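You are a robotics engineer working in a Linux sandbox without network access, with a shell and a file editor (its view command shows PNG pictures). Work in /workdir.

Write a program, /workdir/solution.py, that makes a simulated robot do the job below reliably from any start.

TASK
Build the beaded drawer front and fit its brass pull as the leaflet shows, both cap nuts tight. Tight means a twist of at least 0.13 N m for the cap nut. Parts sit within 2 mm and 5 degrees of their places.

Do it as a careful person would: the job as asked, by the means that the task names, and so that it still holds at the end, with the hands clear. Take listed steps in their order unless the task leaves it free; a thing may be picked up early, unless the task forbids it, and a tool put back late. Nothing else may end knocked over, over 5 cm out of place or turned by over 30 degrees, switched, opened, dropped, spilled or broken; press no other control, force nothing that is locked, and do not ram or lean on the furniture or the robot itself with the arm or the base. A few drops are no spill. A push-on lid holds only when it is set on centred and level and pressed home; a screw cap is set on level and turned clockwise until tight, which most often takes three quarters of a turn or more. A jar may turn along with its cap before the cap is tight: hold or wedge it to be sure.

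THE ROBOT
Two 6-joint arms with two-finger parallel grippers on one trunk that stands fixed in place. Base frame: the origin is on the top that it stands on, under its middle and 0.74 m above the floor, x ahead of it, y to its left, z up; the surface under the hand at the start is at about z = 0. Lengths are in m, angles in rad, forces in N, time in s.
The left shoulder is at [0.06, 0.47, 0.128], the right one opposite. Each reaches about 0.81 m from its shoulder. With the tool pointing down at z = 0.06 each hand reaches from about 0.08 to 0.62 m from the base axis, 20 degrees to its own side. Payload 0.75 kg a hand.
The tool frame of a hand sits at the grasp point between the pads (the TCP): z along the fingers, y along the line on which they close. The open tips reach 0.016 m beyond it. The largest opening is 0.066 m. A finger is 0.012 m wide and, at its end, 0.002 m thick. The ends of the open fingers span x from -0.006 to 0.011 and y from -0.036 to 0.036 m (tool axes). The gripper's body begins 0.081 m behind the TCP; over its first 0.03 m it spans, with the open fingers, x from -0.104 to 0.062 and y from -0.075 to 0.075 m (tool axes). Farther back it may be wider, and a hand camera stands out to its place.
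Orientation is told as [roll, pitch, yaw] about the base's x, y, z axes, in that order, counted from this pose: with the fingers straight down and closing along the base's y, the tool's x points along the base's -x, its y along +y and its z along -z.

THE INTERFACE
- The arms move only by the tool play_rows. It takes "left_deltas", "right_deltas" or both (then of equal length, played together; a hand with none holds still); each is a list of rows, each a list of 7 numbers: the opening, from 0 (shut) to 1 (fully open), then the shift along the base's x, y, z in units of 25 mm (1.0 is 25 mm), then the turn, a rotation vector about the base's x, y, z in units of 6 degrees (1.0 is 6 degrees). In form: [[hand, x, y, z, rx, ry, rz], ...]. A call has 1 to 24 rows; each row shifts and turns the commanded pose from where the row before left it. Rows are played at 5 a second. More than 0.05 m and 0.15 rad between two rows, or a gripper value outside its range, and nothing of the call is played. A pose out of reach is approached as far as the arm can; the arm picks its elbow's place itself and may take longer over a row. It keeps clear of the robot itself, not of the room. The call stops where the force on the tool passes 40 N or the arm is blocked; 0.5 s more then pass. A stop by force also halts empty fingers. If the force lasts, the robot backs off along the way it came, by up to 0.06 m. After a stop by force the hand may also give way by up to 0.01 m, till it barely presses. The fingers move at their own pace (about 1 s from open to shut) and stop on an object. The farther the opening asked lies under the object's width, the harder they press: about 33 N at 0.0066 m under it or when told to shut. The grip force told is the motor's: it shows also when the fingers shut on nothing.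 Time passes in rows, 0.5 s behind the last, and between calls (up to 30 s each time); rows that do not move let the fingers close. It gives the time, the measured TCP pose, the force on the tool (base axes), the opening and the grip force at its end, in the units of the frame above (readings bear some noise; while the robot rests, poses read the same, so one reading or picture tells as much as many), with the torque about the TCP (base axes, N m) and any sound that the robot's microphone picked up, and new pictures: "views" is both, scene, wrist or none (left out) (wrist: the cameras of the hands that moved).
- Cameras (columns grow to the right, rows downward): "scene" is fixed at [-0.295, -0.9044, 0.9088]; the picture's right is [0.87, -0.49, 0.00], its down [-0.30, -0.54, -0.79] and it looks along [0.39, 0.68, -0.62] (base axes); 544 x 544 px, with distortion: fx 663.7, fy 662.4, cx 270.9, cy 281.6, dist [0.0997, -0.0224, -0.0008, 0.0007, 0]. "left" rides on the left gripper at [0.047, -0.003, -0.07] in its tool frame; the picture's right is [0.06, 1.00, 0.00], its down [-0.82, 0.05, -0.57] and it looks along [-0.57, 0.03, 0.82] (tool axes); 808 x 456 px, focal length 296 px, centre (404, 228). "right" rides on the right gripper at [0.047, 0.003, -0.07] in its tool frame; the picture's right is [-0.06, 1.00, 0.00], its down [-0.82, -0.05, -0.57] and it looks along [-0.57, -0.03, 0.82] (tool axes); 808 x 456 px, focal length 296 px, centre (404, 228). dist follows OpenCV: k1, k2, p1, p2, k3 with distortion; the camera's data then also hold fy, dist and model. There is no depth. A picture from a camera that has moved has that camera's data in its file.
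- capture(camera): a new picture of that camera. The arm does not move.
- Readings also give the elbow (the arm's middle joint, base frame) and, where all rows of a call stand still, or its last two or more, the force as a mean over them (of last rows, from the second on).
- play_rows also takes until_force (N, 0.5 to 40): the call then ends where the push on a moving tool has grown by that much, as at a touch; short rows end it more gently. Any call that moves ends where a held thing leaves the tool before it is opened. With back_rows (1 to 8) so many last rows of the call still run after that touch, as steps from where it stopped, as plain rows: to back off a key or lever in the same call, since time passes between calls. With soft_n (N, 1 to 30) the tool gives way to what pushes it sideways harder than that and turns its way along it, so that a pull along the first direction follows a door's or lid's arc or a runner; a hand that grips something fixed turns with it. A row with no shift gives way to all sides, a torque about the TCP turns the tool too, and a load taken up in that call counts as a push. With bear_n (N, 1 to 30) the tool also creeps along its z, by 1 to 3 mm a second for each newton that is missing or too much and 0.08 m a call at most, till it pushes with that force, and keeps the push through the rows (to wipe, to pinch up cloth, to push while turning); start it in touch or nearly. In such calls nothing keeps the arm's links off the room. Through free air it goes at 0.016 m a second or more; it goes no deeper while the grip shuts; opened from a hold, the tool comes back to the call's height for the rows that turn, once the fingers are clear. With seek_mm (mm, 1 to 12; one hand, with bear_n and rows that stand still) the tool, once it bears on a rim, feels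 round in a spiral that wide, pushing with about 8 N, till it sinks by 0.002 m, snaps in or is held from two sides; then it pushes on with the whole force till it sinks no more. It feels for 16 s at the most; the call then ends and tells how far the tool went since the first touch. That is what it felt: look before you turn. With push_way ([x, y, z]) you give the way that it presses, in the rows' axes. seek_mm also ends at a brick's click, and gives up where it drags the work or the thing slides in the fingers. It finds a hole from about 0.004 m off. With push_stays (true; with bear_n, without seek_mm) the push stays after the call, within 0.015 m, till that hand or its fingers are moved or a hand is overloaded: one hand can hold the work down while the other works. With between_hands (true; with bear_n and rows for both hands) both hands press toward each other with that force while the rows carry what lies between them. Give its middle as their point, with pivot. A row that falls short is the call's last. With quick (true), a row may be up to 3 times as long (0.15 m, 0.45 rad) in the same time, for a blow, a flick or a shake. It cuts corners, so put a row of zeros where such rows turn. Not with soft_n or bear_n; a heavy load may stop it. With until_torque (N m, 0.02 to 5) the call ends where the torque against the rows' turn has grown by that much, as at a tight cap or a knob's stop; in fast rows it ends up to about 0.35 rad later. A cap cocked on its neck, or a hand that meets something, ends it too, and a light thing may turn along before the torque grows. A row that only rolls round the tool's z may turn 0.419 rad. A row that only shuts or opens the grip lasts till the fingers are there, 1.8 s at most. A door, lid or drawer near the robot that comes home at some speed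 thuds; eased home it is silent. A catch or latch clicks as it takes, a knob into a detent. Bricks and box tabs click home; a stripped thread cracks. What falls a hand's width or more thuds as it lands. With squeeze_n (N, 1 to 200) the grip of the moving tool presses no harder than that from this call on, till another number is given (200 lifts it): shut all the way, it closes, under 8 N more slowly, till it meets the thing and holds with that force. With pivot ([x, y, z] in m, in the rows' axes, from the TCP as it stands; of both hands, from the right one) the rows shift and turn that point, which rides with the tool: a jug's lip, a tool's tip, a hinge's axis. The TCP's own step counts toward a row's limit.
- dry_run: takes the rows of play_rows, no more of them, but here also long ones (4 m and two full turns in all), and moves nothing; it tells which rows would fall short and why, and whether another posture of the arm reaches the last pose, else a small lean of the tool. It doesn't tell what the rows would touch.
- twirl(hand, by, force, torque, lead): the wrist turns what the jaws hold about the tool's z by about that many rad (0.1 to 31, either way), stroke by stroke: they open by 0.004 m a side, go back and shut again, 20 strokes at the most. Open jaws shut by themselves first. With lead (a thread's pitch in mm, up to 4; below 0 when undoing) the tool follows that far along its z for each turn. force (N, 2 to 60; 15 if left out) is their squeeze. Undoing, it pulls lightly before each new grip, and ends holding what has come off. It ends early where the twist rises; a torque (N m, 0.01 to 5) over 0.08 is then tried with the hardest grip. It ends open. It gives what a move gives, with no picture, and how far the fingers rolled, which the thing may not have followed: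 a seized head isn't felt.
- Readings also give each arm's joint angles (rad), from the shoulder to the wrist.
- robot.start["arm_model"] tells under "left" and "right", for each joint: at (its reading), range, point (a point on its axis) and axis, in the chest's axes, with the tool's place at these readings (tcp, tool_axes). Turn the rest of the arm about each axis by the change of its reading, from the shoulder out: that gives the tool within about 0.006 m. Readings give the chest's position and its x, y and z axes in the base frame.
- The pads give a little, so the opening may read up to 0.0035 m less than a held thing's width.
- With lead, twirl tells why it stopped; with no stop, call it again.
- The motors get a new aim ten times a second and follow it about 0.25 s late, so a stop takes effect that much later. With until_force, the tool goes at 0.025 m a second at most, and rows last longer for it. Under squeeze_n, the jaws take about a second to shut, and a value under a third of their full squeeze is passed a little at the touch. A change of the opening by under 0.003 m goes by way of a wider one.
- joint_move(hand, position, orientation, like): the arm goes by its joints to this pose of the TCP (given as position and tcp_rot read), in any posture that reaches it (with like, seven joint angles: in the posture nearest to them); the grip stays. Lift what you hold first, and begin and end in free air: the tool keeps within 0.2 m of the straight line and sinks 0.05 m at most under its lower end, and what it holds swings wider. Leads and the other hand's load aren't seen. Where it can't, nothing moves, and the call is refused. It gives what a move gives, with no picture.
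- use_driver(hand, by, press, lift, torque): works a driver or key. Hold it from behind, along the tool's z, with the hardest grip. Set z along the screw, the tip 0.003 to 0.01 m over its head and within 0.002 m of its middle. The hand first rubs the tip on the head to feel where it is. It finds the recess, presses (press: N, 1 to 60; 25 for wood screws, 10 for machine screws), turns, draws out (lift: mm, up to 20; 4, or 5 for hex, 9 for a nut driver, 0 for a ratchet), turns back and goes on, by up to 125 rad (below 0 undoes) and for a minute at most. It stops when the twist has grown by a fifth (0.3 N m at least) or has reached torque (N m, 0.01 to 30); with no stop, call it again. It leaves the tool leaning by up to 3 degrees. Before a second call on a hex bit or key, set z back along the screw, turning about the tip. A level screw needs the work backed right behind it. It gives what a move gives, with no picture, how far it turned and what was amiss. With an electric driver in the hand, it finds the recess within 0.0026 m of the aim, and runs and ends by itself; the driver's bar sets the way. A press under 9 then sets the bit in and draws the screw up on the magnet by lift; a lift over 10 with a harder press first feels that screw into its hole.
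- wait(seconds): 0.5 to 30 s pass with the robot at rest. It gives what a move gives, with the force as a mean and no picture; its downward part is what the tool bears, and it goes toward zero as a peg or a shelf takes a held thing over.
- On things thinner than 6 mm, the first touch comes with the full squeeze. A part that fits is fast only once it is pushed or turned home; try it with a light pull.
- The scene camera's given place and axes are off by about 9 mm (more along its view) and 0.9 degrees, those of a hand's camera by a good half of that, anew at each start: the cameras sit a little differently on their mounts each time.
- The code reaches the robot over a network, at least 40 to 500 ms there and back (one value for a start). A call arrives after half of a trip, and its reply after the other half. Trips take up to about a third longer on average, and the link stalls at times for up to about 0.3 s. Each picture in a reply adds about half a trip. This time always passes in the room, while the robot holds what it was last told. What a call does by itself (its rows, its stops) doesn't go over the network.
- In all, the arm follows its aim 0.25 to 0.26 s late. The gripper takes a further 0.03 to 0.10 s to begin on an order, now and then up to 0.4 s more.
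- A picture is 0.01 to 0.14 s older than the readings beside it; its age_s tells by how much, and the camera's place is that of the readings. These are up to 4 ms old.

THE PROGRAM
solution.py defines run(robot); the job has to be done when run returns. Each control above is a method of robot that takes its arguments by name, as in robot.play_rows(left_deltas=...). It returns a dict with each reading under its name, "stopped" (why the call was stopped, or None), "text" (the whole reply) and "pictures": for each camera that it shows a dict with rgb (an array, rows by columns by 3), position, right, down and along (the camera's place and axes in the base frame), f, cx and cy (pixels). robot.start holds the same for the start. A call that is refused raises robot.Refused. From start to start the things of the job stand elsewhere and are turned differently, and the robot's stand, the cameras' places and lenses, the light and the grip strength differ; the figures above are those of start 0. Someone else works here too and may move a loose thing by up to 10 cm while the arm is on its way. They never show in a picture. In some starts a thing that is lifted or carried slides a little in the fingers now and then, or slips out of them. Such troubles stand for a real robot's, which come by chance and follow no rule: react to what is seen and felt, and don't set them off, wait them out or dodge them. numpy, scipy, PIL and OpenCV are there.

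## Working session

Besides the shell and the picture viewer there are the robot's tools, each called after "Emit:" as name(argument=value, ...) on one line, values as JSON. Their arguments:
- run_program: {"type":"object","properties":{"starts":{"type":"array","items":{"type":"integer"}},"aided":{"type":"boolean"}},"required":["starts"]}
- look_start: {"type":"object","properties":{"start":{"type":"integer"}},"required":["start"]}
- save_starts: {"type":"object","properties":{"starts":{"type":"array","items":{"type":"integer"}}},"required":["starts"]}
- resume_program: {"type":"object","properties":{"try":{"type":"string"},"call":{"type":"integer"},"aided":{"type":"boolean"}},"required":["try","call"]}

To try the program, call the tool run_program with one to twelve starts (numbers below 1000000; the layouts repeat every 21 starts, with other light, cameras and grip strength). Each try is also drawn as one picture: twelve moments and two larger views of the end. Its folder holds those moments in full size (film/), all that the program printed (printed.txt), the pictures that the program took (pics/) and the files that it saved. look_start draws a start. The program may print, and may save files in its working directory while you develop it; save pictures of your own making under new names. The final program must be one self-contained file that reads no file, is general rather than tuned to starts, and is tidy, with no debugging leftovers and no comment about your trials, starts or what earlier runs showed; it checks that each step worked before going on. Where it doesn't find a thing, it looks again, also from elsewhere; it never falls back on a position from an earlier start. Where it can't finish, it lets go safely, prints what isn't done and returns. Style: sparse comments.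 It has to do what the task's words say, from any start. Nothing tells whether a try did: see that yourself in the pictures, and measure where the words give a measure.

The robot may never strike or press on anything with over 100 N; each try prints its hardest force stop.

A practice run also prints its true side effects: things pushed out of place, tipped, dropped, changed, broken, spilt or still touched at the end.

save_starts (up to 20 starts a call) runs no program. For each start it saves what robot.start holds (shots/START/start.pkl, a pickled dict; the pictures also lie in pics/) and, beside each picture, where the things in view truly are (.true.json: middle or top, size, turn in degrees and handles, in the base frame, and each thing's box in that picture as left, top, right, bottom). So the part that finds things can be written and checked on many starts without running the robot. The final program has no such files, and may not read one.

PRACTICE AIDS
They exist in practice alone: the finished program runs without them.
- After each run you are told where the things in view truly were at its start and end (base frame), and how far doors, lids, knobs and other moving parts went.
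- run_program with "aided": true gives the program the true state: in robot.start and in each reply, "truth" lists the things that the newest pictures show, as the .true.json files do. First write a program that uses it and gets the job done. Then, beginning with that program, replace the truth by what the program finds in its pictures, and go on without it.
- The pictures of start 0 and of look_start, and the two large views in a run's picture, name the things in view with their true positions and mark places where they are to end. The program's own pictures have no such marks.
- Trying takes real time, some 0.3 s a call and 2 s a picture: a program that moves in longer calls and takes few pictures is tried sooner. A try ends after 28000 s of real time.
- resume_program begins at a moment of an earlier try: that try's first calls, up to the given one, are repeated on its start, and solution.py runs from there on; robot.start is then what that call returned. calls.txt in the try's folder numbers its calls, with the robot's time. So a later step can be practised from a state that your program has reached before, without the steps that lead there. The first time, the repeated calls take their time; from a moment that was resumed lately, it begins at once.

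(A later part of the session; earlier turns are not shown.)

```bash
cd /workdir; sed -n 1,330p src/g_job.py
```

```text
# ---------------------------------------------------------------- the job

# the leaflet's steps: part, its places on the drawer front (x, y in mm), its height there,
# its turn in degrees, and the height at which it first meets its dowels, groove or stud
STEPS = [('short frame piece', [(-130, 0), (130, 0)], 12, 90, 26),
         ('long frame piece', [(0, -70), (0, 70)], 12, 0, 26),
         ('long bead', [(0, -45), (0, 45)], 12, 0, 26),
         ('short bead', [(-105, 0), (105, 0)], 12, 90, 26),
         (FOOT, [(-48, 0), (48, 0)], 26, 0, 62),
         (BAR, [(0, 0)], 46, 0, 62),
         (NUT, [(-48, 0), (48, 0)], 54, 0, 62)]
SURVEY = np.array([(-15, 0.2, 0.27, 0, 0), (-72, 0.2, 0.27, 0, 0), (-78, 0.34, 0.28, 0, 0), (-72, 0.47, 0.27, 12, 0),
                   (-55, 0.5, 0.22, 10, 75), (-55, 0.5, 0.22, 10, -75), (-48, 0.47, 0.27, 12, 0),
                   (-45, 0.34, 0.28, 0, 0), (-20, 0.47, 0.27, 12, 0), (-10, 0.34, 0.28, 0, 0)])
PARKED = (0, 0.22, 0.26)
MEETING = shift(0.27, 0, 0.13)
STUD, SEAT, THREAD, LEAD, STROKE = 48 * MM, 54 * MM, 6 * MM, 1 * MM, 2.7
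# the pads creep, so a wrist that has come to rest reads only about half of the twist that it gave
TIGHT, RESTING = 0.13, 0.5
# a picture that makes no sense shows as an error in the sums
MISHAPS = Trouble, ValueError, IndexError, cv2.error


def fingertips_on(part):
    return inv(part.local) @ FINGERTIPS


class Job:
    def __init__(self, robot):
        self.world = World()
        self.arms = [Arm(self.world.belief, side, robot) for side in ('left', 'right')]
        self.steps = [(kind, [flat(x * MM, y * MM, z * MM, np.radians(yaw)) for x, y in places], rim * MM)
                      for kind, places, z, yaw, rim in STEPS]
        self.active, self.slot, self.surveys, self.attempts = self.arms[0], 0, 0, 0
        self.last_seen, self.faults, self.upset = {}, [], False
        self.frictions, self.free_run, self.second_goes = [], 0, 0
        for arm in self.arms:
            arm.reply = robot.start
            self.world.open_view(arm)

    def load(self, arm):
        return next((thing for thing in self.world.things if thing.parent is arm), None)

    def use(self, arm):
        if self.active is not arm:
            self.park(self.active)
        self.active = arm

    def park(self, arm):
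        self.travel(arm, arm.facing(*PARKED), picture=False)

    def raised(self, arm, tool):
        """The tool pose at carrying height."""
        load = self.load(arm)
        lowest = (tool @ FINGERTIPS)[2, 3]
        if load:
            lowest = min(lowest, apply(tool @ load.local, load.shape.corners)[:, 2].min())
        return arm.within_reach(shift(z=max(0, CARRY - lowest)) @ tool)

    def travel(self, arm, goal, picture=True):
        start = self.raised(arm, arm.pose)
        if start[2, 3] > arm.pose[2, 3] + 0.01:
            arm.glide(start, pace=0.02)
        load = self.load(arm)
        arm.glide(*Terrain(self.world, load).way(arm, goal, load), picture=picture)

    def recover(self):
        """Lifts the hands clear after a mishap, and checks that they still hold their loads."""
        for arm in sorted(self.arms, key=lambda arm: self.load(arm) is not None):
            part = self.load(arm)
            arm.play([arm.lead(arm.q, 0)] * 2)
            if part and arm.width < part.shape.size[1] - 4 * MM:
                self.lose(part)
            elif part:
                self.leave_on_stud(part)
            if not self.load(arm):
                arm.set_grip(max(arm.width + 0.008, arm.grip * OPENING))
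            if arm.pose[2, 3] < 0.18:
                arm.glide(arm.within_reach(drawn_back(arm.pose, 0.025)), pace=0.008)
                arm.glide(self.raised(arm, arm.pose))
            if arm is not self.active:
                self.park(arm)
            arm.jump(arm.pose)

    # ------------------------------------------------------------ looking for things

    def look(self, arm, tool, grip=0):
        arm.grip = 0 if self.load(arm) else grip
        self.travel(arm, arm.within_reach(tool))
        return self.world.open_view(arm)

    def look_around(self, point, arm=None, close=False):
        """Views of a point from three sides."""
        arm = arm or min(self.arms, key=lambda arm: norm(arm.shoulder - point) - 0.05 * (arm is self.active))
        self.use(arm)
        x, y = (point - arm.shoulder)[:2]
        azimuth, radius = np.degrees(np.arctan2(y, x)) * np.sign(arm.shoulder[1]), np.hypot(x, y)
        reach = np.clip(radius, 0.2, 0.58 if close else 0.5)
        points, room = hand_points(OPENING)
        for roll in (-90, 0, 90):
            tool = arm.facing(azimuth, reach, 0.105 if close else 0.22, 150 * max(0, radius - reach), roll)
            tool = tool @ shift(x=0.02)
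            rise = Terrain(self.world, self.load(arm)).intrusion(apply(tool, points), room + 0.01)
            yield self.look(arm, shift(z=min(rise, 0.06)) @ tool, close)

    def survey(self):
        """Looks over the whole table with both hands, each time from somewhat other places."""
        world, views = self.world, []
        swerve = np.array([4, 0.02, -0.02, 0, 25]) * np.sin(2 * self.surveys)
        self.surveys += 1
        for arm in self.arms:
            self.use(arm)
            own = [self.look(arm, arm.facing(*outlook + swerve)) for outlook in SURVEY]
            if not world.calibrate(own) and world.front:
                own += self.look_around(world.front.pose[:3, 3], arm)
                world.calibrate(own)
            views += own
        if not world.front:
            raise Trouble('the drawer front is not found')
        world.discover(views)
        return views

    def find_front(self):
        """Looks for the drawer front afresh, for it may have been moved."""
        world = self.world
        for view in self.look_around(world.front.pose[:3, 3], self.active):
            score, T = world.sighting(view)
            if score:
                world.front.loosen(50, 50, 0, 0, 0, 300)
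                if world.register(view, T):
                    note('  front', world.front.pose[:3, 3] * 1e3)
                    return
        raise Trouble('the drawer front is not found')

    def lose(self, part):
        self.last_seen[part.kind] = part.pose
        self.world.remove(part)

    def watch(self, T, close=False):
        views = []
        for view in self.look_around(T[:3, 3], close=close):
            self.world.follow(view, self.world.front)
            views.append(view)
        return views

    def identify(self, views, kind, near=None):
        """Looks closely at the likeliest spots in these views till one of them holds the part."""
        for lead in self.world.leads(views, kind, near)[:3]:
            if self.world.examine(views + self.watch(lead, close=True), kind, lead):
                return

    def search(self, kind):
        """Looks where a part was last seen, and then everywhere."""
        world, near = self.world, self.last_seen.pop(kind, None)
        if near is not None and world.misses_near(near) < 2:
            self.identify(self.watch(near), kind, near)
        if not world.loose(kind):
            for thing in list(world.things):
                if any({kind, thing.kind} <= set(kinds) for kinds in LOOKALIKES):
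                    world.remove(thing)
            views = self.survey()
            note('  surveyed', [(t.kind, (t.pose[:2, 3] * 1e3).round().tolist()) for t in world.loose(kind)])
            if not world.loose(kind):
                self.identify(views, kind)

    # ------------------------------------------------------------ taking and letting go

    def close_in(self, arm, part, grasp):
        """Brings the fingers round a part in two steps, each after a look at it."""
        world = self.world
        part.loosen(2, 2, 1, 3, 3, 20)
        for distance in (part.shape.depth + 0.012, 0):
            view = world.open_view(arm)
            world.follow(view, world.front)
            if not world.follow(view, part, 3).good:
                return False
            arm.grip = opening_for(part.shape) / OPENING
            goal = arm.within_reach(drawn_back(unleaned(part) @ grasp, distance))
            arm.glide(goal, pace=0.012 if distance else 0.006, picture=bool(distance))
        arm.settle(unleaned(part) @ grasp, 2)
        return True

    def grip(self, arm, part, grasp):
        arm.set_grip(0)
        if not -4 * MM < arm.width - part.shape.size[1] < 1.5 * MM:
            arm.set_grip(max(opening_for(part.shape), arm.width + 0.006))
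            return False
        part.correct(offset(inv(part.pose) @ unleaned(part)))
        part.loosen(1, 3, 0.7, 30, 15, 40)
        part.attach(arm)
        T, H = self.world.belief.relative(part, arm)
        self.world.belief.observe(H[1::2], offset(inv(T) @ inv(grasp))[1::2], np.array([0.3, 20, 10]) * MM)
        self.attempts = 0
        note('  grasp', offset(inv(grasp @ FINGERTIPS) @ fingertips_on(part)) * 1e3)
        return True

    def pick(self, arm, part, grasp):
        self.use(arm)
        arm.grip = 1
        self.travel(arm, self.raised(arm, part.pose @ grasp))
        there = self.close_in(arm, part, grasp)
        if not (there and self.grip(arm, part, grasp)):
            self.world.misses.append(part.pose)
            self.lose(part)
            raise Trouble(('the grip missed the %s' if there else 'the %s is not where it was') % part.kind)
        if not self.leave_on_stud(part):
            arm.glide(arm.within_reach(shift(z=0.022) @ arm.pose), pace=0.008)

    def release(self, arm, part, parent, gap):
        arm.set_grip(part.shape.size[1] + 2 * gap)
        part.attach(parent)
        part.loosen(3 if part.kind == 'long bead' else 1, 1, 3, 30, 30, 20)
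        arm.glide(arm.within_reach(drawn_back(arm.pose, 0.024)), pace=0.008)
        arm.grip = 1
        arm.glide(self.raised(arm, arm.pose), pace=0.015, picture=True)
        return self.behold(arm, part)

    def behold(self, arm, part):
        view = self.world.open_view(arm)
        self.world.follow(view, self.world.front)
        return self.world.follow(view, part, 3).good

    def seated(self, arm, part, place, seen):
        """Whether a part that was let go lies at its place; in doubt it is looked at from both sides."""
        above = arm.pose
        for side in (1, -1, 0):
            miss = inv(place) @ part.local
            if part.kind == NUT:
                miss = miss @ turn(2, -yaw_of(miss))
            _, aside, high = abs(apply(miss, part.shape.corners) - part.shape.corners).max(0)
            note('  placed', seen, offset(miss) * 1e3, '%.1f %.1f' % (aside * 1e3, high * 1e3))
            if seen and aside < 3 * MM and high < 3.5 * MM and abs(yaw_of(miss)) < np.radians(3.5):
                return True
            if side:
                way = self.world.front.pose[:3, :3] @ place[:3, 1]
                way *= side * np.sign(way @ (arm.shoulder - above[:3, 3]))
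                part.loosen(1, 0.3, 3, 10, 30, 10)
                arm.glide(arm.within_reach(shift(*0.055 * way) @ above), picture=True)
                seen = self.behold(arm, part)
        return False

    def look_in_hand(self, arm, part):
        """Lifts a part that may have swung between the fingers; gives the view if it shows how the part hangs."""
        self.travel(arm, arm.within_reach(shift(z=0.01) @ self.raised(arm, arm.pose)))
        self.slacken(part, 2, 20 if 'bead' in part.kind and self.attempts == 1 else 400)
        view = self.world.open_view(arm)
        fit = self.world.follow(view, part, 16)
        note('  in hand %.2f' % fit.support, fit.step * 1e3)
        return view if fit.good else None

    def check_top(self, arm, bead):
        """Tells the round top of a held bead from its flat base, which the outline does not show."""
        bead.loosen(0, 0, 0, 20 if bead.shape not in TOPPLED else 150, 0, 0)
        view = self.look_in_hand(arm, bead)
        if not view:
            raise Trouble('the %s is not seen in the hand' % bead.kind)
        _, lying, inverted = postures(bead.kind)
        roundness = view.roundness(bead.shape, inv(view.pose) @ bead.pose)
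        note('  round', bead.shape is lying, '%.1f' % roundness)
        bead.may_be_inverted = bead.shape is lying
        if roundness < 0 and bead.shape is lying:
            bead.relabel(turn(2, np.pi))
        elif roundness < 0:
            bead.shape = inverted

    def hand_over(self, giver, bead):
        """Rolls a toppled bead by a quarter turn: one hand holds it out aslant, the other takes it."""
        world, taker = self.world, self.arms[1 - self.arms.index(giver)]
        shapes, held = postures(bead.kind), fingertips_on(bead)[0, 3]
        before, after = bead.shape, shapes[shapes.index(bead.shape) - 1]
        quarter = before.upright @ turn(2, np.pi * (held < 0)) @ inv(after.upright)
        offered = MEETING @ turn(0, -np.sign(taker.shoulder[1]) * np.pi / 4) @ shapes[0].turns
        tools = offered @ inv(bead.local @ quarter)
        self.travel(giver, tools[tools[:, 2, 2].argmin()])
        self.slacken(bead, 2, 20)
        if not world.follow(world.open_view(giver), bead, 6).good:
            raise Trouble('the %s is not seen in the hand' % bead.kind)
        grasp = grasp_at(after, abs(fingertips_on(bead)[0, 3]) - min(0.36 * after.size[0], 0.045))
        bead.relabel(quarter)
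        bead.shape = after
        try:
            taker.grip = 1
            self.travel(taker, drawn_back(bead.pose @ grasp, 0.08))
            if not (self.close_in(taker, bead, grasp) and self.grip(taker, bead, grasp)):
                raise Trouble('the %s is not handed over' % bead.kind)
        except Trouble:
            bead.relabel(inv(quarter))
            bead.shape = before
            raise
        self.active = taker
        giver.set_grip(opening_for(before))
        giver.glide(drawn_back(giver.pose, 0.06), pace=0.012)
        self.park(giver)

    # ------------------------------------------------------------ setting down

    def slacken(self, part, slide, swing):
        """Allows for a slide between the fingertips and a swing about them, in mm and mrad."""
        A = adjoint(inv(part.local) @ FINGERTIPS)
        self.world.belief.loosen(part.index, A @ spread(slide, 0.05, slide, 3, swing, 2) @ A.T)

    def look_down(self, arm, part, slide):
        """Measures the held part and the drawer front in one picture."""
        world = self.world
        self.slacken(part, slide, 10 * slide)
        view = world.open_view(arm)
        held, front = world.follow(view, part, 3), world.follow(view, world.front, 3)
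        if not held.good:
            held = world.follow(view, part, 6)
        note('  look', '%.2f %.2f' % (held.support, front.support), fingertips_on(part)[:3, 3] * 1e3)
        return held.good, front.good

    def lay_down(self, arm, part, spot):
        """Lowers a part till it rests, which may be on a board; a spot where that fails is not used again."""
        def tool(height):
            return shift(z=height) @ spot @ inv(part.local)
        self.world.bad_spots.append(spot[:3, 3])
        self.travel(arm, self.raised(arm, tool(0)))
        self.look_down(arm, part, 2)
        arm.glide(arm.within_reach(tool(0.02)), pace=0.015, picture=True)
        self.look_down(arm, part, 0.5)
        arm.glide(tool(0.01), pace=0.005)
        arm.settle(tool(0.01), 4)
        for height in spot[2, 3] + np.array([5, 0, -4]) * MM:
            here = part.pose[:3, 3]
            arm.creep(here, np.linspace(here, np.r_[here[:2], height], 4))
            note('  down', (part.pose - spot)[:3, 3] * 1e3)
            if part.pose[2, 3] > height + 0.0045:
```

```bash
cd /workdir; cat src/a_geom.py; cat tmp/f1.py; cat tmp/f2.py; cat dev/mk.sh dev/final.sh dev/r12.py dev/tail.py; ls runs
```

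```text
"""Builds the beaded drawer front and fits its brass pull.

A Kalman filter holds the arms' calibration and the pose of every part; it is fed by fitting
the parts' outlines to the hand cameras' pictures. Each part is looked at, carried, lined up
in view of its place, set down and checked.
"""
import itertools

import cv2
import numpy as np
from scipy.spatial import ConvexHull
from scipy.spatial.transform import Rotation

MM = 1e-3
DOWN = np.diag([-1.0, 1.0, -1.0, 1.0])
norm = np.linalg.norm


# ---------------------------------------------------------------- geometry

def pose(R=None, p=(0, 0, 0)):
    T = np.eye(4)
    if R is not None:
        T[:3, :3] = R
    T[:3, 3] = p
    return T


def shift(x=0.0, y=0.0, z=0.0):
    return pose(None, (x, y, z))


def turn(axis, angle):
    i, j = (axis + 1) % 3, (axis + 2) % 3
    T = np.zeros((*np.shape(angle), 4, 4))
    T[..., axis, axis] = T[..., 3, 3] = 1
    T[..., i, i] = T[..., j, j] = np.cos(angle)
    T[..., j, i] = np.sin(angle)
    T[..., i, j] = -T[..., j, i]
    return T


def flat(x, y, z, yaw):
    return shift(x, y, z) @ turn(2, yaw)


def yaw_of(T):
    return np.arctan2(T[1, 0], T[0, 0])


def inv(T):
    return pose(T[:3, :3].T, -T[:3, :3].T @ T[:3, 3])


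def apply(T, points):
    if T.ndim > 2:
        return points @ np.swapaxes(T[..., :3, :3], -1, -2) + T[..., None, :3, 3]
    return np.asarray(points) @ T[:3, :3].T + T[:3, 3]


def expand(v):
    return pose(cv2.Rodrigues(np.array(v[3:], float))[0], v[:3])


def rotvec(R):
    return Rotation.from_matrix(R[:3, :3]).as_rotvec()


def offset(T):
    return np.r_[T[:3, 3], rotvec(T)]


def adjoint(T):
    R = T[:3, :3]
    return np.block([[R, np.cross(T[:3, 3], R.T).T], [np.zeros((3, 3)), R]])


def spread(*sigma):
    """Covariance of a pose from its standard deviations in mm and mrad."""
    return np.diag(np.square(np.array(sigma, float) * MM))


def wrap(angle, period=2 * np.pi):
    return (angle + period / 2) % period - period / 2


def spiral(radius, weave=1):
    """Twelve points ever farther round the origin; with a weave, they sweep along x more often than along y."""
    angles = np.arange(12) * 2 * np.pi / 5.3
    radii = radius * np.sqrt(np.linspace(0.25, 1, 12))
    return radii[:, None] * np.c_[np.cos(angles), np.sin(angles / weave), 0 * angles]


# ---------------------------------------------------------------- shapes

GROUND, WOOD, DOWEL, BRASS, STEEL, DARK, FINGER, KNUCKLE = range(8)
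YELLOWNESS = np.array([0.25, 0.0, 0.45, 0.7, -0.5, -0.5, -0.4, -0.4])


class Solid:
    """A convex body of one material."""

    def __init__(self, points, stuff):
        self.points, self.stuff = np.array(points, float), stuff
        hull = ConvexHull(self.points)
        _, first, face = np.unique(hull.equations.round(5) + 0.0, axis=0,
                                   return_index=True, return_inverse=True)
        face = face.ravel()
        self.planes = hull.equations[first]
        self.edges = np.array([(*np.delete(hull.simplices[i], k), face[i], face[j])
                               for i, near in enumerate(hull.neighbors)
                               for k, j in enumerate(near) if face[i] < face[j]])
        normals = self.planes[self.edges[:, 2:], :3]
        self.sharp = (normals[:, 0] * normals[:, 1]).sum(1) < 0.3
        self.centre = self.points.mean(0)
        self.radius = norm(self.points - self.centre, axis=1).max()

    def hit(self, eye, rays):
        depth = np.full(len(rays), np.inf)
        to = self.centre - eye
        near = (rays @ to) ** 2 >= (to @ to - self.radius ** 2) * (rays * rays).sum(1)
        if near.any():
            slope = rays[near] @ self.planes[:, :3].T + 1e-12
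            t = -(self.planes[:, :3] @ eye + self.planes[:, 3]) / slope
            enter = np.where(slope < 0, t, -np.inf).max(1)
            leave = np.where(slope > 0, t, np.inf).min(1)
            depth[near] = np.where((enter < leave) & (enter > 0), enter, np.inf)
        return depth

    def distance(self, point):
        return (self.planes @ np.r_[point, 1]).max()


def block(length, width, low, high, stuff):
    corners = itertools.product((-length / 2, length / 2), (-width / 2, width / 2), (low, high))
    return Solid(np.array(list(corners)) * MM, stuff)


def lathe(profile, stuff, x=0, y=0, sides=16):
    angles = np.arange(sides) * 2 * np.pi / sides
    return Solid([np.array([x + r * np.cos(a), y + r * np.sin(a), z]) * MM
                  for r, z in profile for a in angles], stuff)


def moulding(length):
    arc = [(4.4 * np.cos(a), 17.6 + 4.4 * np.sin(a)) for a in np.radians([0, 25, 50, 75])]
    half = [(3.0, 0), (4.4, 1.5), *arc, (0, 22)]
    return Solid([np.array([end * length / 2, side * y, z]) * MM
                  for end in (-1, 1) for side in (-1, 1) for y, z in half], BRASS)


class Shape:
    """Solids, and rings round the mouths of holes; the origin is the bottom's middle.

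    turns: in how many ways it looks the same from above; depth: how far under its top it is gripped;
    upright: where the standing part's frame lies in that of a toppled one.
    """

    def __init__(self, kind, solids, rings=(), turns=2, depth=0.0):
        self.kind, self.solids, self.rings, self.depth = kind, list(solids), list(rings), depth * MM
        self.turns = turn(2, np.arange(turns) * 2 * np.pi / turns)
        points = np.vstack([s.points for s in self.solids])
        self.size = np.ptp(points, axis=0)
        self.corners = np.array(list(itertools.product(*zip(points.min(0), points.max(0)))))
        self.upright, self.fall_axis = np.eye(4), None

    def moved(self, T):
        return [Solid(apply(T, s.points), s.stuff) for s in self.solids], [apply(T, r) for r in self.rings]

    def joined(self, other, T):
        return Shape(self.kind, self.solids + other.moved(T)[0])

    def rolled(self, axis, degrees):
        """The pose in which it rests on the origin when it is turned over by so much."""
        T = turn(axis, np.radians(degrees)) @ shift(z=-self.size[2] / 2)
        return shift(z=-min(apply(T, s.points)[:, 2].min() for s in self.solids)) @ T

    def toppled(self, axis, degrees, turns, depth):
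        shape = Shape(self.kind, *self.moved(self.rolled(axis, degrees)), turns, depth)
        shape.upright, shape.fall_axis = self.rolled(axis, degrees), axis
        return shape


def holes(places, heights, radius):
    angles = np.arange(17) * np.pi / 8
    circle = 1.02 * radius * np.c_[np.cos(angles), np.sin(angles), 0 * angles]
    return [(circle + (x, 0, z)) * MM for x in places for z in heights]


def finger_shape(width):
    wedge = [(x, y, 16) for x in (-2.5, 7.7) for y in (0.1, 0.9)]
    wedge += [(x, y, -55) for x in (-28.4, 21.6) for y in (7.5, 33.4)]
    knuckle = [(25.5 + 8 * np.cos(a), y, -56 + 8 * np.sin(a))
               for a in np.arange(10) * np.pi / 5 for y in (7.5, 26)]
    return Shape('fingers', (Solid((np.array(points) * MM + (0, width / 2, 0)) * (1, side, 1), stuff)
                             for points, stuff in ((wedge, FINGER), (knuckle, KNUCKLE)) for side in (-1, 1)))


DOWELS = [(a * x, b * y) for x, y in ((70, 70), (130, 50)) for a in (-1, 1) for b in (-1, 1)]
FRONT, FOOT, BAR, NUT = 'drawer front', 'foot', 'pull bar', 'cap nut'
FRAMES = 'short frame piece', 'long frame piece'
SHAPES = {shape.kind: shape for shape in (
    Shape(FRONT, [block(300, 180, 0, 12, WOOD), block(200, 80, 12, 26, DARK)]
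          + [lathe([(3, 26), (3, 62)], STEEL, x) for x in (-48, 48)]
          + [lathe([(4, 12), (4, 23), (2.5, 26)], DOWEL, x, y, 12) for x, y in DOWELS]),
    Shape('short frame piece', [block(180, 40, 0, 14, DARK)], holes((-50, 50), [14], 4.5), 2, 9.5),
    Shape('long frame piece', [block(218, 40, 0, 14, DARK)], holes((-70, 70), [14], 4.5), 2, 9.5),
    Shape('long bead', [moulding(218)], (), 2, 9.5),
    Shape('short bead', [moulding(79)], (), 2, 9.5),
    Shape(FOOT, [block(16, 16, 0, 20, BRASS)], holes([0], (0, 20), 3.7), 4, 12),
    Shape(BAR, [block(124, 16, 0, 8, BRASS)], holes((-48, 48), (0, 8), 3.8), 2, 6.5),
    Shape(NUT, [lathe([(10.5, 0), (10.5, 12.7), (5, 14.3)], BRASS, sides=24)], holes([0], [0], 3.4), 12, 9.5))}
TOPPLED = [SHAPES[kind].toppled(*way) for kind, *way in (
    ('long bead', 0, 90, 1, 8), ('long bead', 0, 180, 2, 9.5), ('short bead', 0, 90, 1, 8),
    ('short bead', 0, 180, 2, 9.5), (FOOT, 1, 90, 2, 10), (BAR, 0, 90, 2, 8),
    (NUT, 1, 90, 1, 13), (NUT, 1, 180, 12, 8))]
exec(open('/workdir/dev/off.py').read())
run=getrun('039_start293'); L=loadpk(run,False); F=loadfits(run); ims=[]
job,_=loadjob(run,27)
for arm in job.arms:
    nominal=inv(arm.reading(L[0]['out']))@camera_pose(L[0]['out']['pictures'][arm.side]); print(arm.side,'mount',nominal[:3,3]*1e3,'correction',offset(inv(nominal)@arm.camera.local)*1e3)
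for n in (29,30,46,63):
    fs=[f for f in F if f['n']==n]; f=fs[-1]; v=viewof(L,f); print(n,[(g['kind'][:7],round(g['seen']),round(g['support'],2),g['step']*1e3) for g in fs],offset(inv(nominal if 0 else f['mount'])@job.arms[0].camera.local)*1e3)
    img=overlay(v,v.rgb,[(mkshape(g['shape']),g['T']@expand(g['step'])) for g in fs],None,1)
    v.hide([]); img=overlay(v,v.rgb,[(finger_shape(f['width']),inv(f['mount']))],None,1,img=img); ims.append(img)
mont(ims,2,'tmp/a.png',1)
Z=[]
for r in sorted(glob.glob('runs/034_start*')):
    z=[e['out'][s+'_ft_force'][2] for e in loadpk(r,False) if e['name']=='play_rows' for s in ('left','right') if s+'_deltas' in e['kw'] and e['out'][s+'_position'][2]>.1 and not e['out']['stopped']]
    Z+=z; print(r[-3:],np.percentile(z,[0,1,50,99,100]),end='; ')
exec(open('/workdir/dev/off.py').read())
run=getrun('039_start293'); L=loadpk(run,False); r=_R(); r.start=L[0]['out']
for p in r.start['pictures'].values(): p['rgb']=cv2.imdecode(p['png'],1)
w=World(); arm=Arm(w.belief,'left',r); nominal=arm.camera.local.copy(); S0=None; ims=[]
for e in L:
    p=e['out']['pictures'].get('left')
    if not p or e['n']>47: continue
    p['rgb']=cv2.imdecode(p['png'],1); arm.reply=e['out']; arm.take(e['out'])
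    v,fingers=View(p),finger_shape(arm.width); T,H=w.belief.relative(arm,arm.camera); S=H@w.belief.P@H.T+4*JITTER
    if S0 is None: S0=S
    fit=v.best_fit(fingers,T,S,[],16 if S[0,0]>(2*MM)**2 else 1); out='%2d w %.0f  %.0f/%.2f/%.2f %s'%(e['n'],arm.width*1e3,fit.seen,fit.support,fit.strength,offset(inv(nominal)@inv(T@expand(fit.step)))*1e3)
    for tr in (16,64):
        g=v.best_fit(fingers,inv(nominal),S0,[],tr); out+=' | %.0f/%.2f/%.2f %s'%(g.seen,g.support,g.strength,offset(inv(nominal)@inv(inv(nominal)@expand(g.step)))*1e3)
    print(out)
    if e['n'] in (0,3): ims+=[overlay(v,v.rgb,[(fingers,X)],None,1) for X in (T@expand(fit.step),inv(nominal)@expand(g.step))]
    w.open_view(arm)
mont(ims,2,'tmp/a.png',.9)
#!/bin/bash
cd /workdir; cat src/[a-z]_*.py dev/tail.py "$@" > solution.py; python -m py_compile solution.py && wc -l solution.py
#!/bin/bash
cd /workdir; cat src/[a-z]_*.py | grep -vE '^ *(note|checkpoint)\(' > ${1:-solution.py}; python -m py_compile ${1:-solution.py} && wc -l ${1:-solution.py}
_ci=Job.close_in; _pl=Arm.play
def _ci2(self,arm,part,grasp):
    note('  close in', part.pose[:3,3]*1e3,'bias',arm.bias*1e3,'err',arm.error*1e3); arm.loud=(part,grasp)
    try: return _ci(self,arm,part,grasp)
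    finally: arm.loud=None
def _pl2(self,*a,**k):
    try: return _pl(self,*a,**k)
    finally:
        if getattr(self,'loud',None):
            part,grasp=self.loud
            note(self.robot.n,'   part',part.pose[:3,3]*1e3,rotvec(turn(2,-yaw_of(part.pose))@part.pose)[:2]*1e3,'tips',(self.pose@FINGERTIPS)[:3,3]*1e3,'want',(unleaned(part)@grasp@FINGERTIPS)[:3,3]*1e3,'F',np.array(self.reply[self.side+'_ft_force']),'bias',self.bias*1e3)
Job.close_in=_ci2; Arm.play=_pl2
def run(robot):
    try:
        job=_job(robot)
        for _ in range(3): job.attempt(job.advance,*job.steps[0]) if job.steps[0][1] else None
    except Exception as e:
        note(_tb.format_exc()); print('FAIL',repr(e)[:100])


import pickle as _pk, time as _tm, os as _os, copy as _copy, traceback as _tb
class Rec:
    def __init__(s,r,n=0):
        s._r=r; s.start=r.start; s.Refused=r.Refused; s._f=open('log.pk','wb'); s.n=n; s._put('start',{},r.start); s.n=n
    def _put(s,name,kw,out):
        o=dict(out); o['pictures']={h:{**{k:v for k,v in p.items() if k!='rgb'},'png':cv2.imencode('.png',p['rgb'],[cv2.IMWRITE_PNG_COMPRESSION,1])[1]} for h,p in out.get('pictures',{}).items()}
        _pk.dump(dict(name=name,kw=kw,out=o,n=s.n),s._f); s._f.flush(); s.t=out.get('t',getattr(s,'t',0))
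    def __getattr__(s,name):
        def f(**kw):
            out=getattr(s._r,name)(**kw); s.n+=1; s._put(name,kw,out); out['n']=s.n
            if name=='dry_run' or 'as far as' in out['text']: note(s.n,'   GUARD',name,[l for l in out['text'].split('\n') if 'row' in l][0][:110])
            if out.get('stopped'): note(s.n,'   STOP',name,out['stopped'])
            return out
        return f
_lf=None
def note(*a):
    global _lf
    _lf=_lf or open('notes.txt','w')
    with np.printoptions(precision=1,suppress=True,linewidth=200): print(*a,file=_lf,flush=True)
_ALL=lambda:{**SHAPES,**{'T%d'%k:v for k,v in enumerate(TOPPLED)}}
_KL=('Job','World','Belief','Thing','Arm','Shape','Solid','Place')
class _P(_pk.Pickler):
    def persistent_id(s,o):
        if isinstance(o,Rec): return 'robot'
        if isinstance(o,type) and o.__name__ in _KL: return o.__name__
        if isinstance(o,dict) and 'pictures' in o: return 'reply'
        if isinstance(o,View): return 'none'
        if isinstance(o,Shape): return next(('S:'+k for k,v in _ALL().items() if v is o),None)
def _load(f,robot):
    class U(_pk.Unpickler):
        def persistent_load(s,k): return robot if k=='robot' else robot.start if k=='reply' else None if k=='none' else _ALL()[k[2:]] if k[:2]=='S:' else globals()[k]
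    return U(open(f,'rb')).load()
def checkpoint(job):
    r=job.arms[0].robot
    _os.makedirs('ck',exist_ok=True)
    with open('ck/%d_%.2f.pk'%(r.n,r.t),'wb') as f: _P(f).dump(job)
    if r.n<40: note(*['%s %s;'%(t.kind,(t.pose[:2,3]*1e3).round().astype(int)) for t in job.world.things])
    note(r.n,'t %.0f cpu %.0f'%(r.t,_tm.process_time()),'-----')
_fl=None
_follow=World.follow
def _follow2(self,view,thing,*a,**k):
    global _fl
    T,H=self.belief.relative(thing,view.arm.camera); S=H@self.belief.P@H.T+JITTER; scene=self.scene(view,thing)
    fit=_follow(self,view,thing,*a,**k)
    _fl=_fl or open('fits.pk','wb')
    raw=lambda sh:([(s.points.astype(np.float32),s.stuff) for s in sh.solids],sh.kind)
    nm=lambda sh:next((k for k,v in _ALL().items() if v is sh),None) or raw(sh)
    if fit.seen: _pk.dump(dict(n=view.reply.get('n',0),side=view.arm.side,kind=thing.kind,held=thing.parent is view.arm,shape=nm(thing.shape),T=T,S=S,scene=[(nm(s),U) for s,U in scene],step=fit.step,seen=fit.seen,support=fit.support,strength=fit.strength,good=fit.good,width=view.arm.width,mount=view.arm.camera.local,pose=view.pose),_fl); _fl.flush()
    return fit
World.follow=_follow2
def _job(robot):
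    import glob
    if robot.start['t']>0:
        S=_os.getcwd().split('start')[-1].split('_')[0]
        c=[(abs(float(f.split('_')[-1][:-3])-robot.start['t']),-_os.path.getmtime(f),f) for f in glob.glob('/workdir/runs/*_start%s/ck/*.pk'%S)]
        f=min(c,key=lambda x:(round(x[0],1),x[1]))[2]
        rec=Rec(robot,int(f.split('/')[-1].split('_')[0])); note('resume',f,robot.start['t'])
        job=_load(f,rec)
        for t in job.world.things: t.shape=Shape(FRONT,t.shape.solids) if t.kind==FRONT else t.shape if hasattr(t.shape,'rings') else SHAPES[t.kind]
        job.world.misses=getattr(job.world,'misses',[]); [setattr(t,'may_be_inverted',getattr(t,'may_be_inverted',False)) for t in job.world.things]; job.attempts=getattr(job,'attempts',0); job.world.bad_spots=getattr(job.world,'bad_spots',[]); job.last_seen={k:v for k,v in job.last_seen.items() if v.shape==(4,4)}
        job.upset=False; job.second_goes=getattr(job,'second_goes',0)
        if not hasattr(job.world,'fitted'):
            left={k:p for k,p,_ in job.steps}
            job.world.fitted=[(SHAPES[k],T) for k,pl,z,yaw,_ in STEPS for T in [flat(x*MM,y*MM,z*MM,np.radians(yaw)) for x,y in pl] if not any(norm(T-U)<1e-6 for U in left.get(k,[]))]
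        return job
    return Job(Rec(robot))
def truth(job,arm,*names):
    arm.play([arm.aim],True)
    T=arm.reply.get('truth') or []
    T=T['things'] if isinstance(T,dict) else T
    df=next(t for t in T if t['name']=='drawer front'); B=inv(flat(*df['centre'][:2],0,np.radians(df['yaw'])))
    note('  TRUE',*[(t['name'][:7],(apply(B,t['centre'])*1e3).round(1).tolist(),round(float(wrap(t['yaw']-df['yaw'],180)),1),t.get('tilt'),t.get('foot_top_z')) for t in T if t['name'] in names and norm(apply(B,t['centre'])[:2])<.14])
003_start0
004_start0
004_start21
004_start42
005_start0
006_start1
006_start10
006_start12
006_start14
006_start15
006_start17
006_start18
006_start19
006_start20
006_start4
006_start5
006_start8
007_start1
007_start12
007_start14
007_start15
007_start17
007_start18
007_start19
007_start20
007_start4
007_start8
008_start1
009_start17
009_start8
010_start15
010_start17
010_start8
011_start17
012_start17
013_start17
014_start8
015_start8
016_start8
017_start11
017_start2
017_start3
017_start6
017_start7
017_start9
018_start7
018_start9
019_start11
019_start14
019_start2
020_start107
020_start108
020_start111
021_start111
022_start111
023_start108
023_start111
023_start121
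023_start125
024_start121
025_start121
026_start121
027_start121
028_start121
029_start121
030_start210
030_start211
030_start214
030_start215
030_start217
030_start218
031_start217
032_start219
032_start220
032_start221
032_start222
032_start223
032_start224
032_start225
032_start227
032_start228
032_start229
032_start232
032_start238
033_start0
033_start1
034_start253
034_start254
034_start258
034_start259
034_start261
034_start262
034_start263
034_start264
034_start266
034_start267
034_start271
034_start272
035_start267
036_start267
037_start273
037_start276
037_start277
037_start278
037_start281
037_start286
037_start288
037_start289
037_start290
037_start291
038_start274
038_start275
038_start279
038_start280
038_start282
038_start283
038_start284
038_start285
038_start287
038_start292
038_start293
039_start293
```

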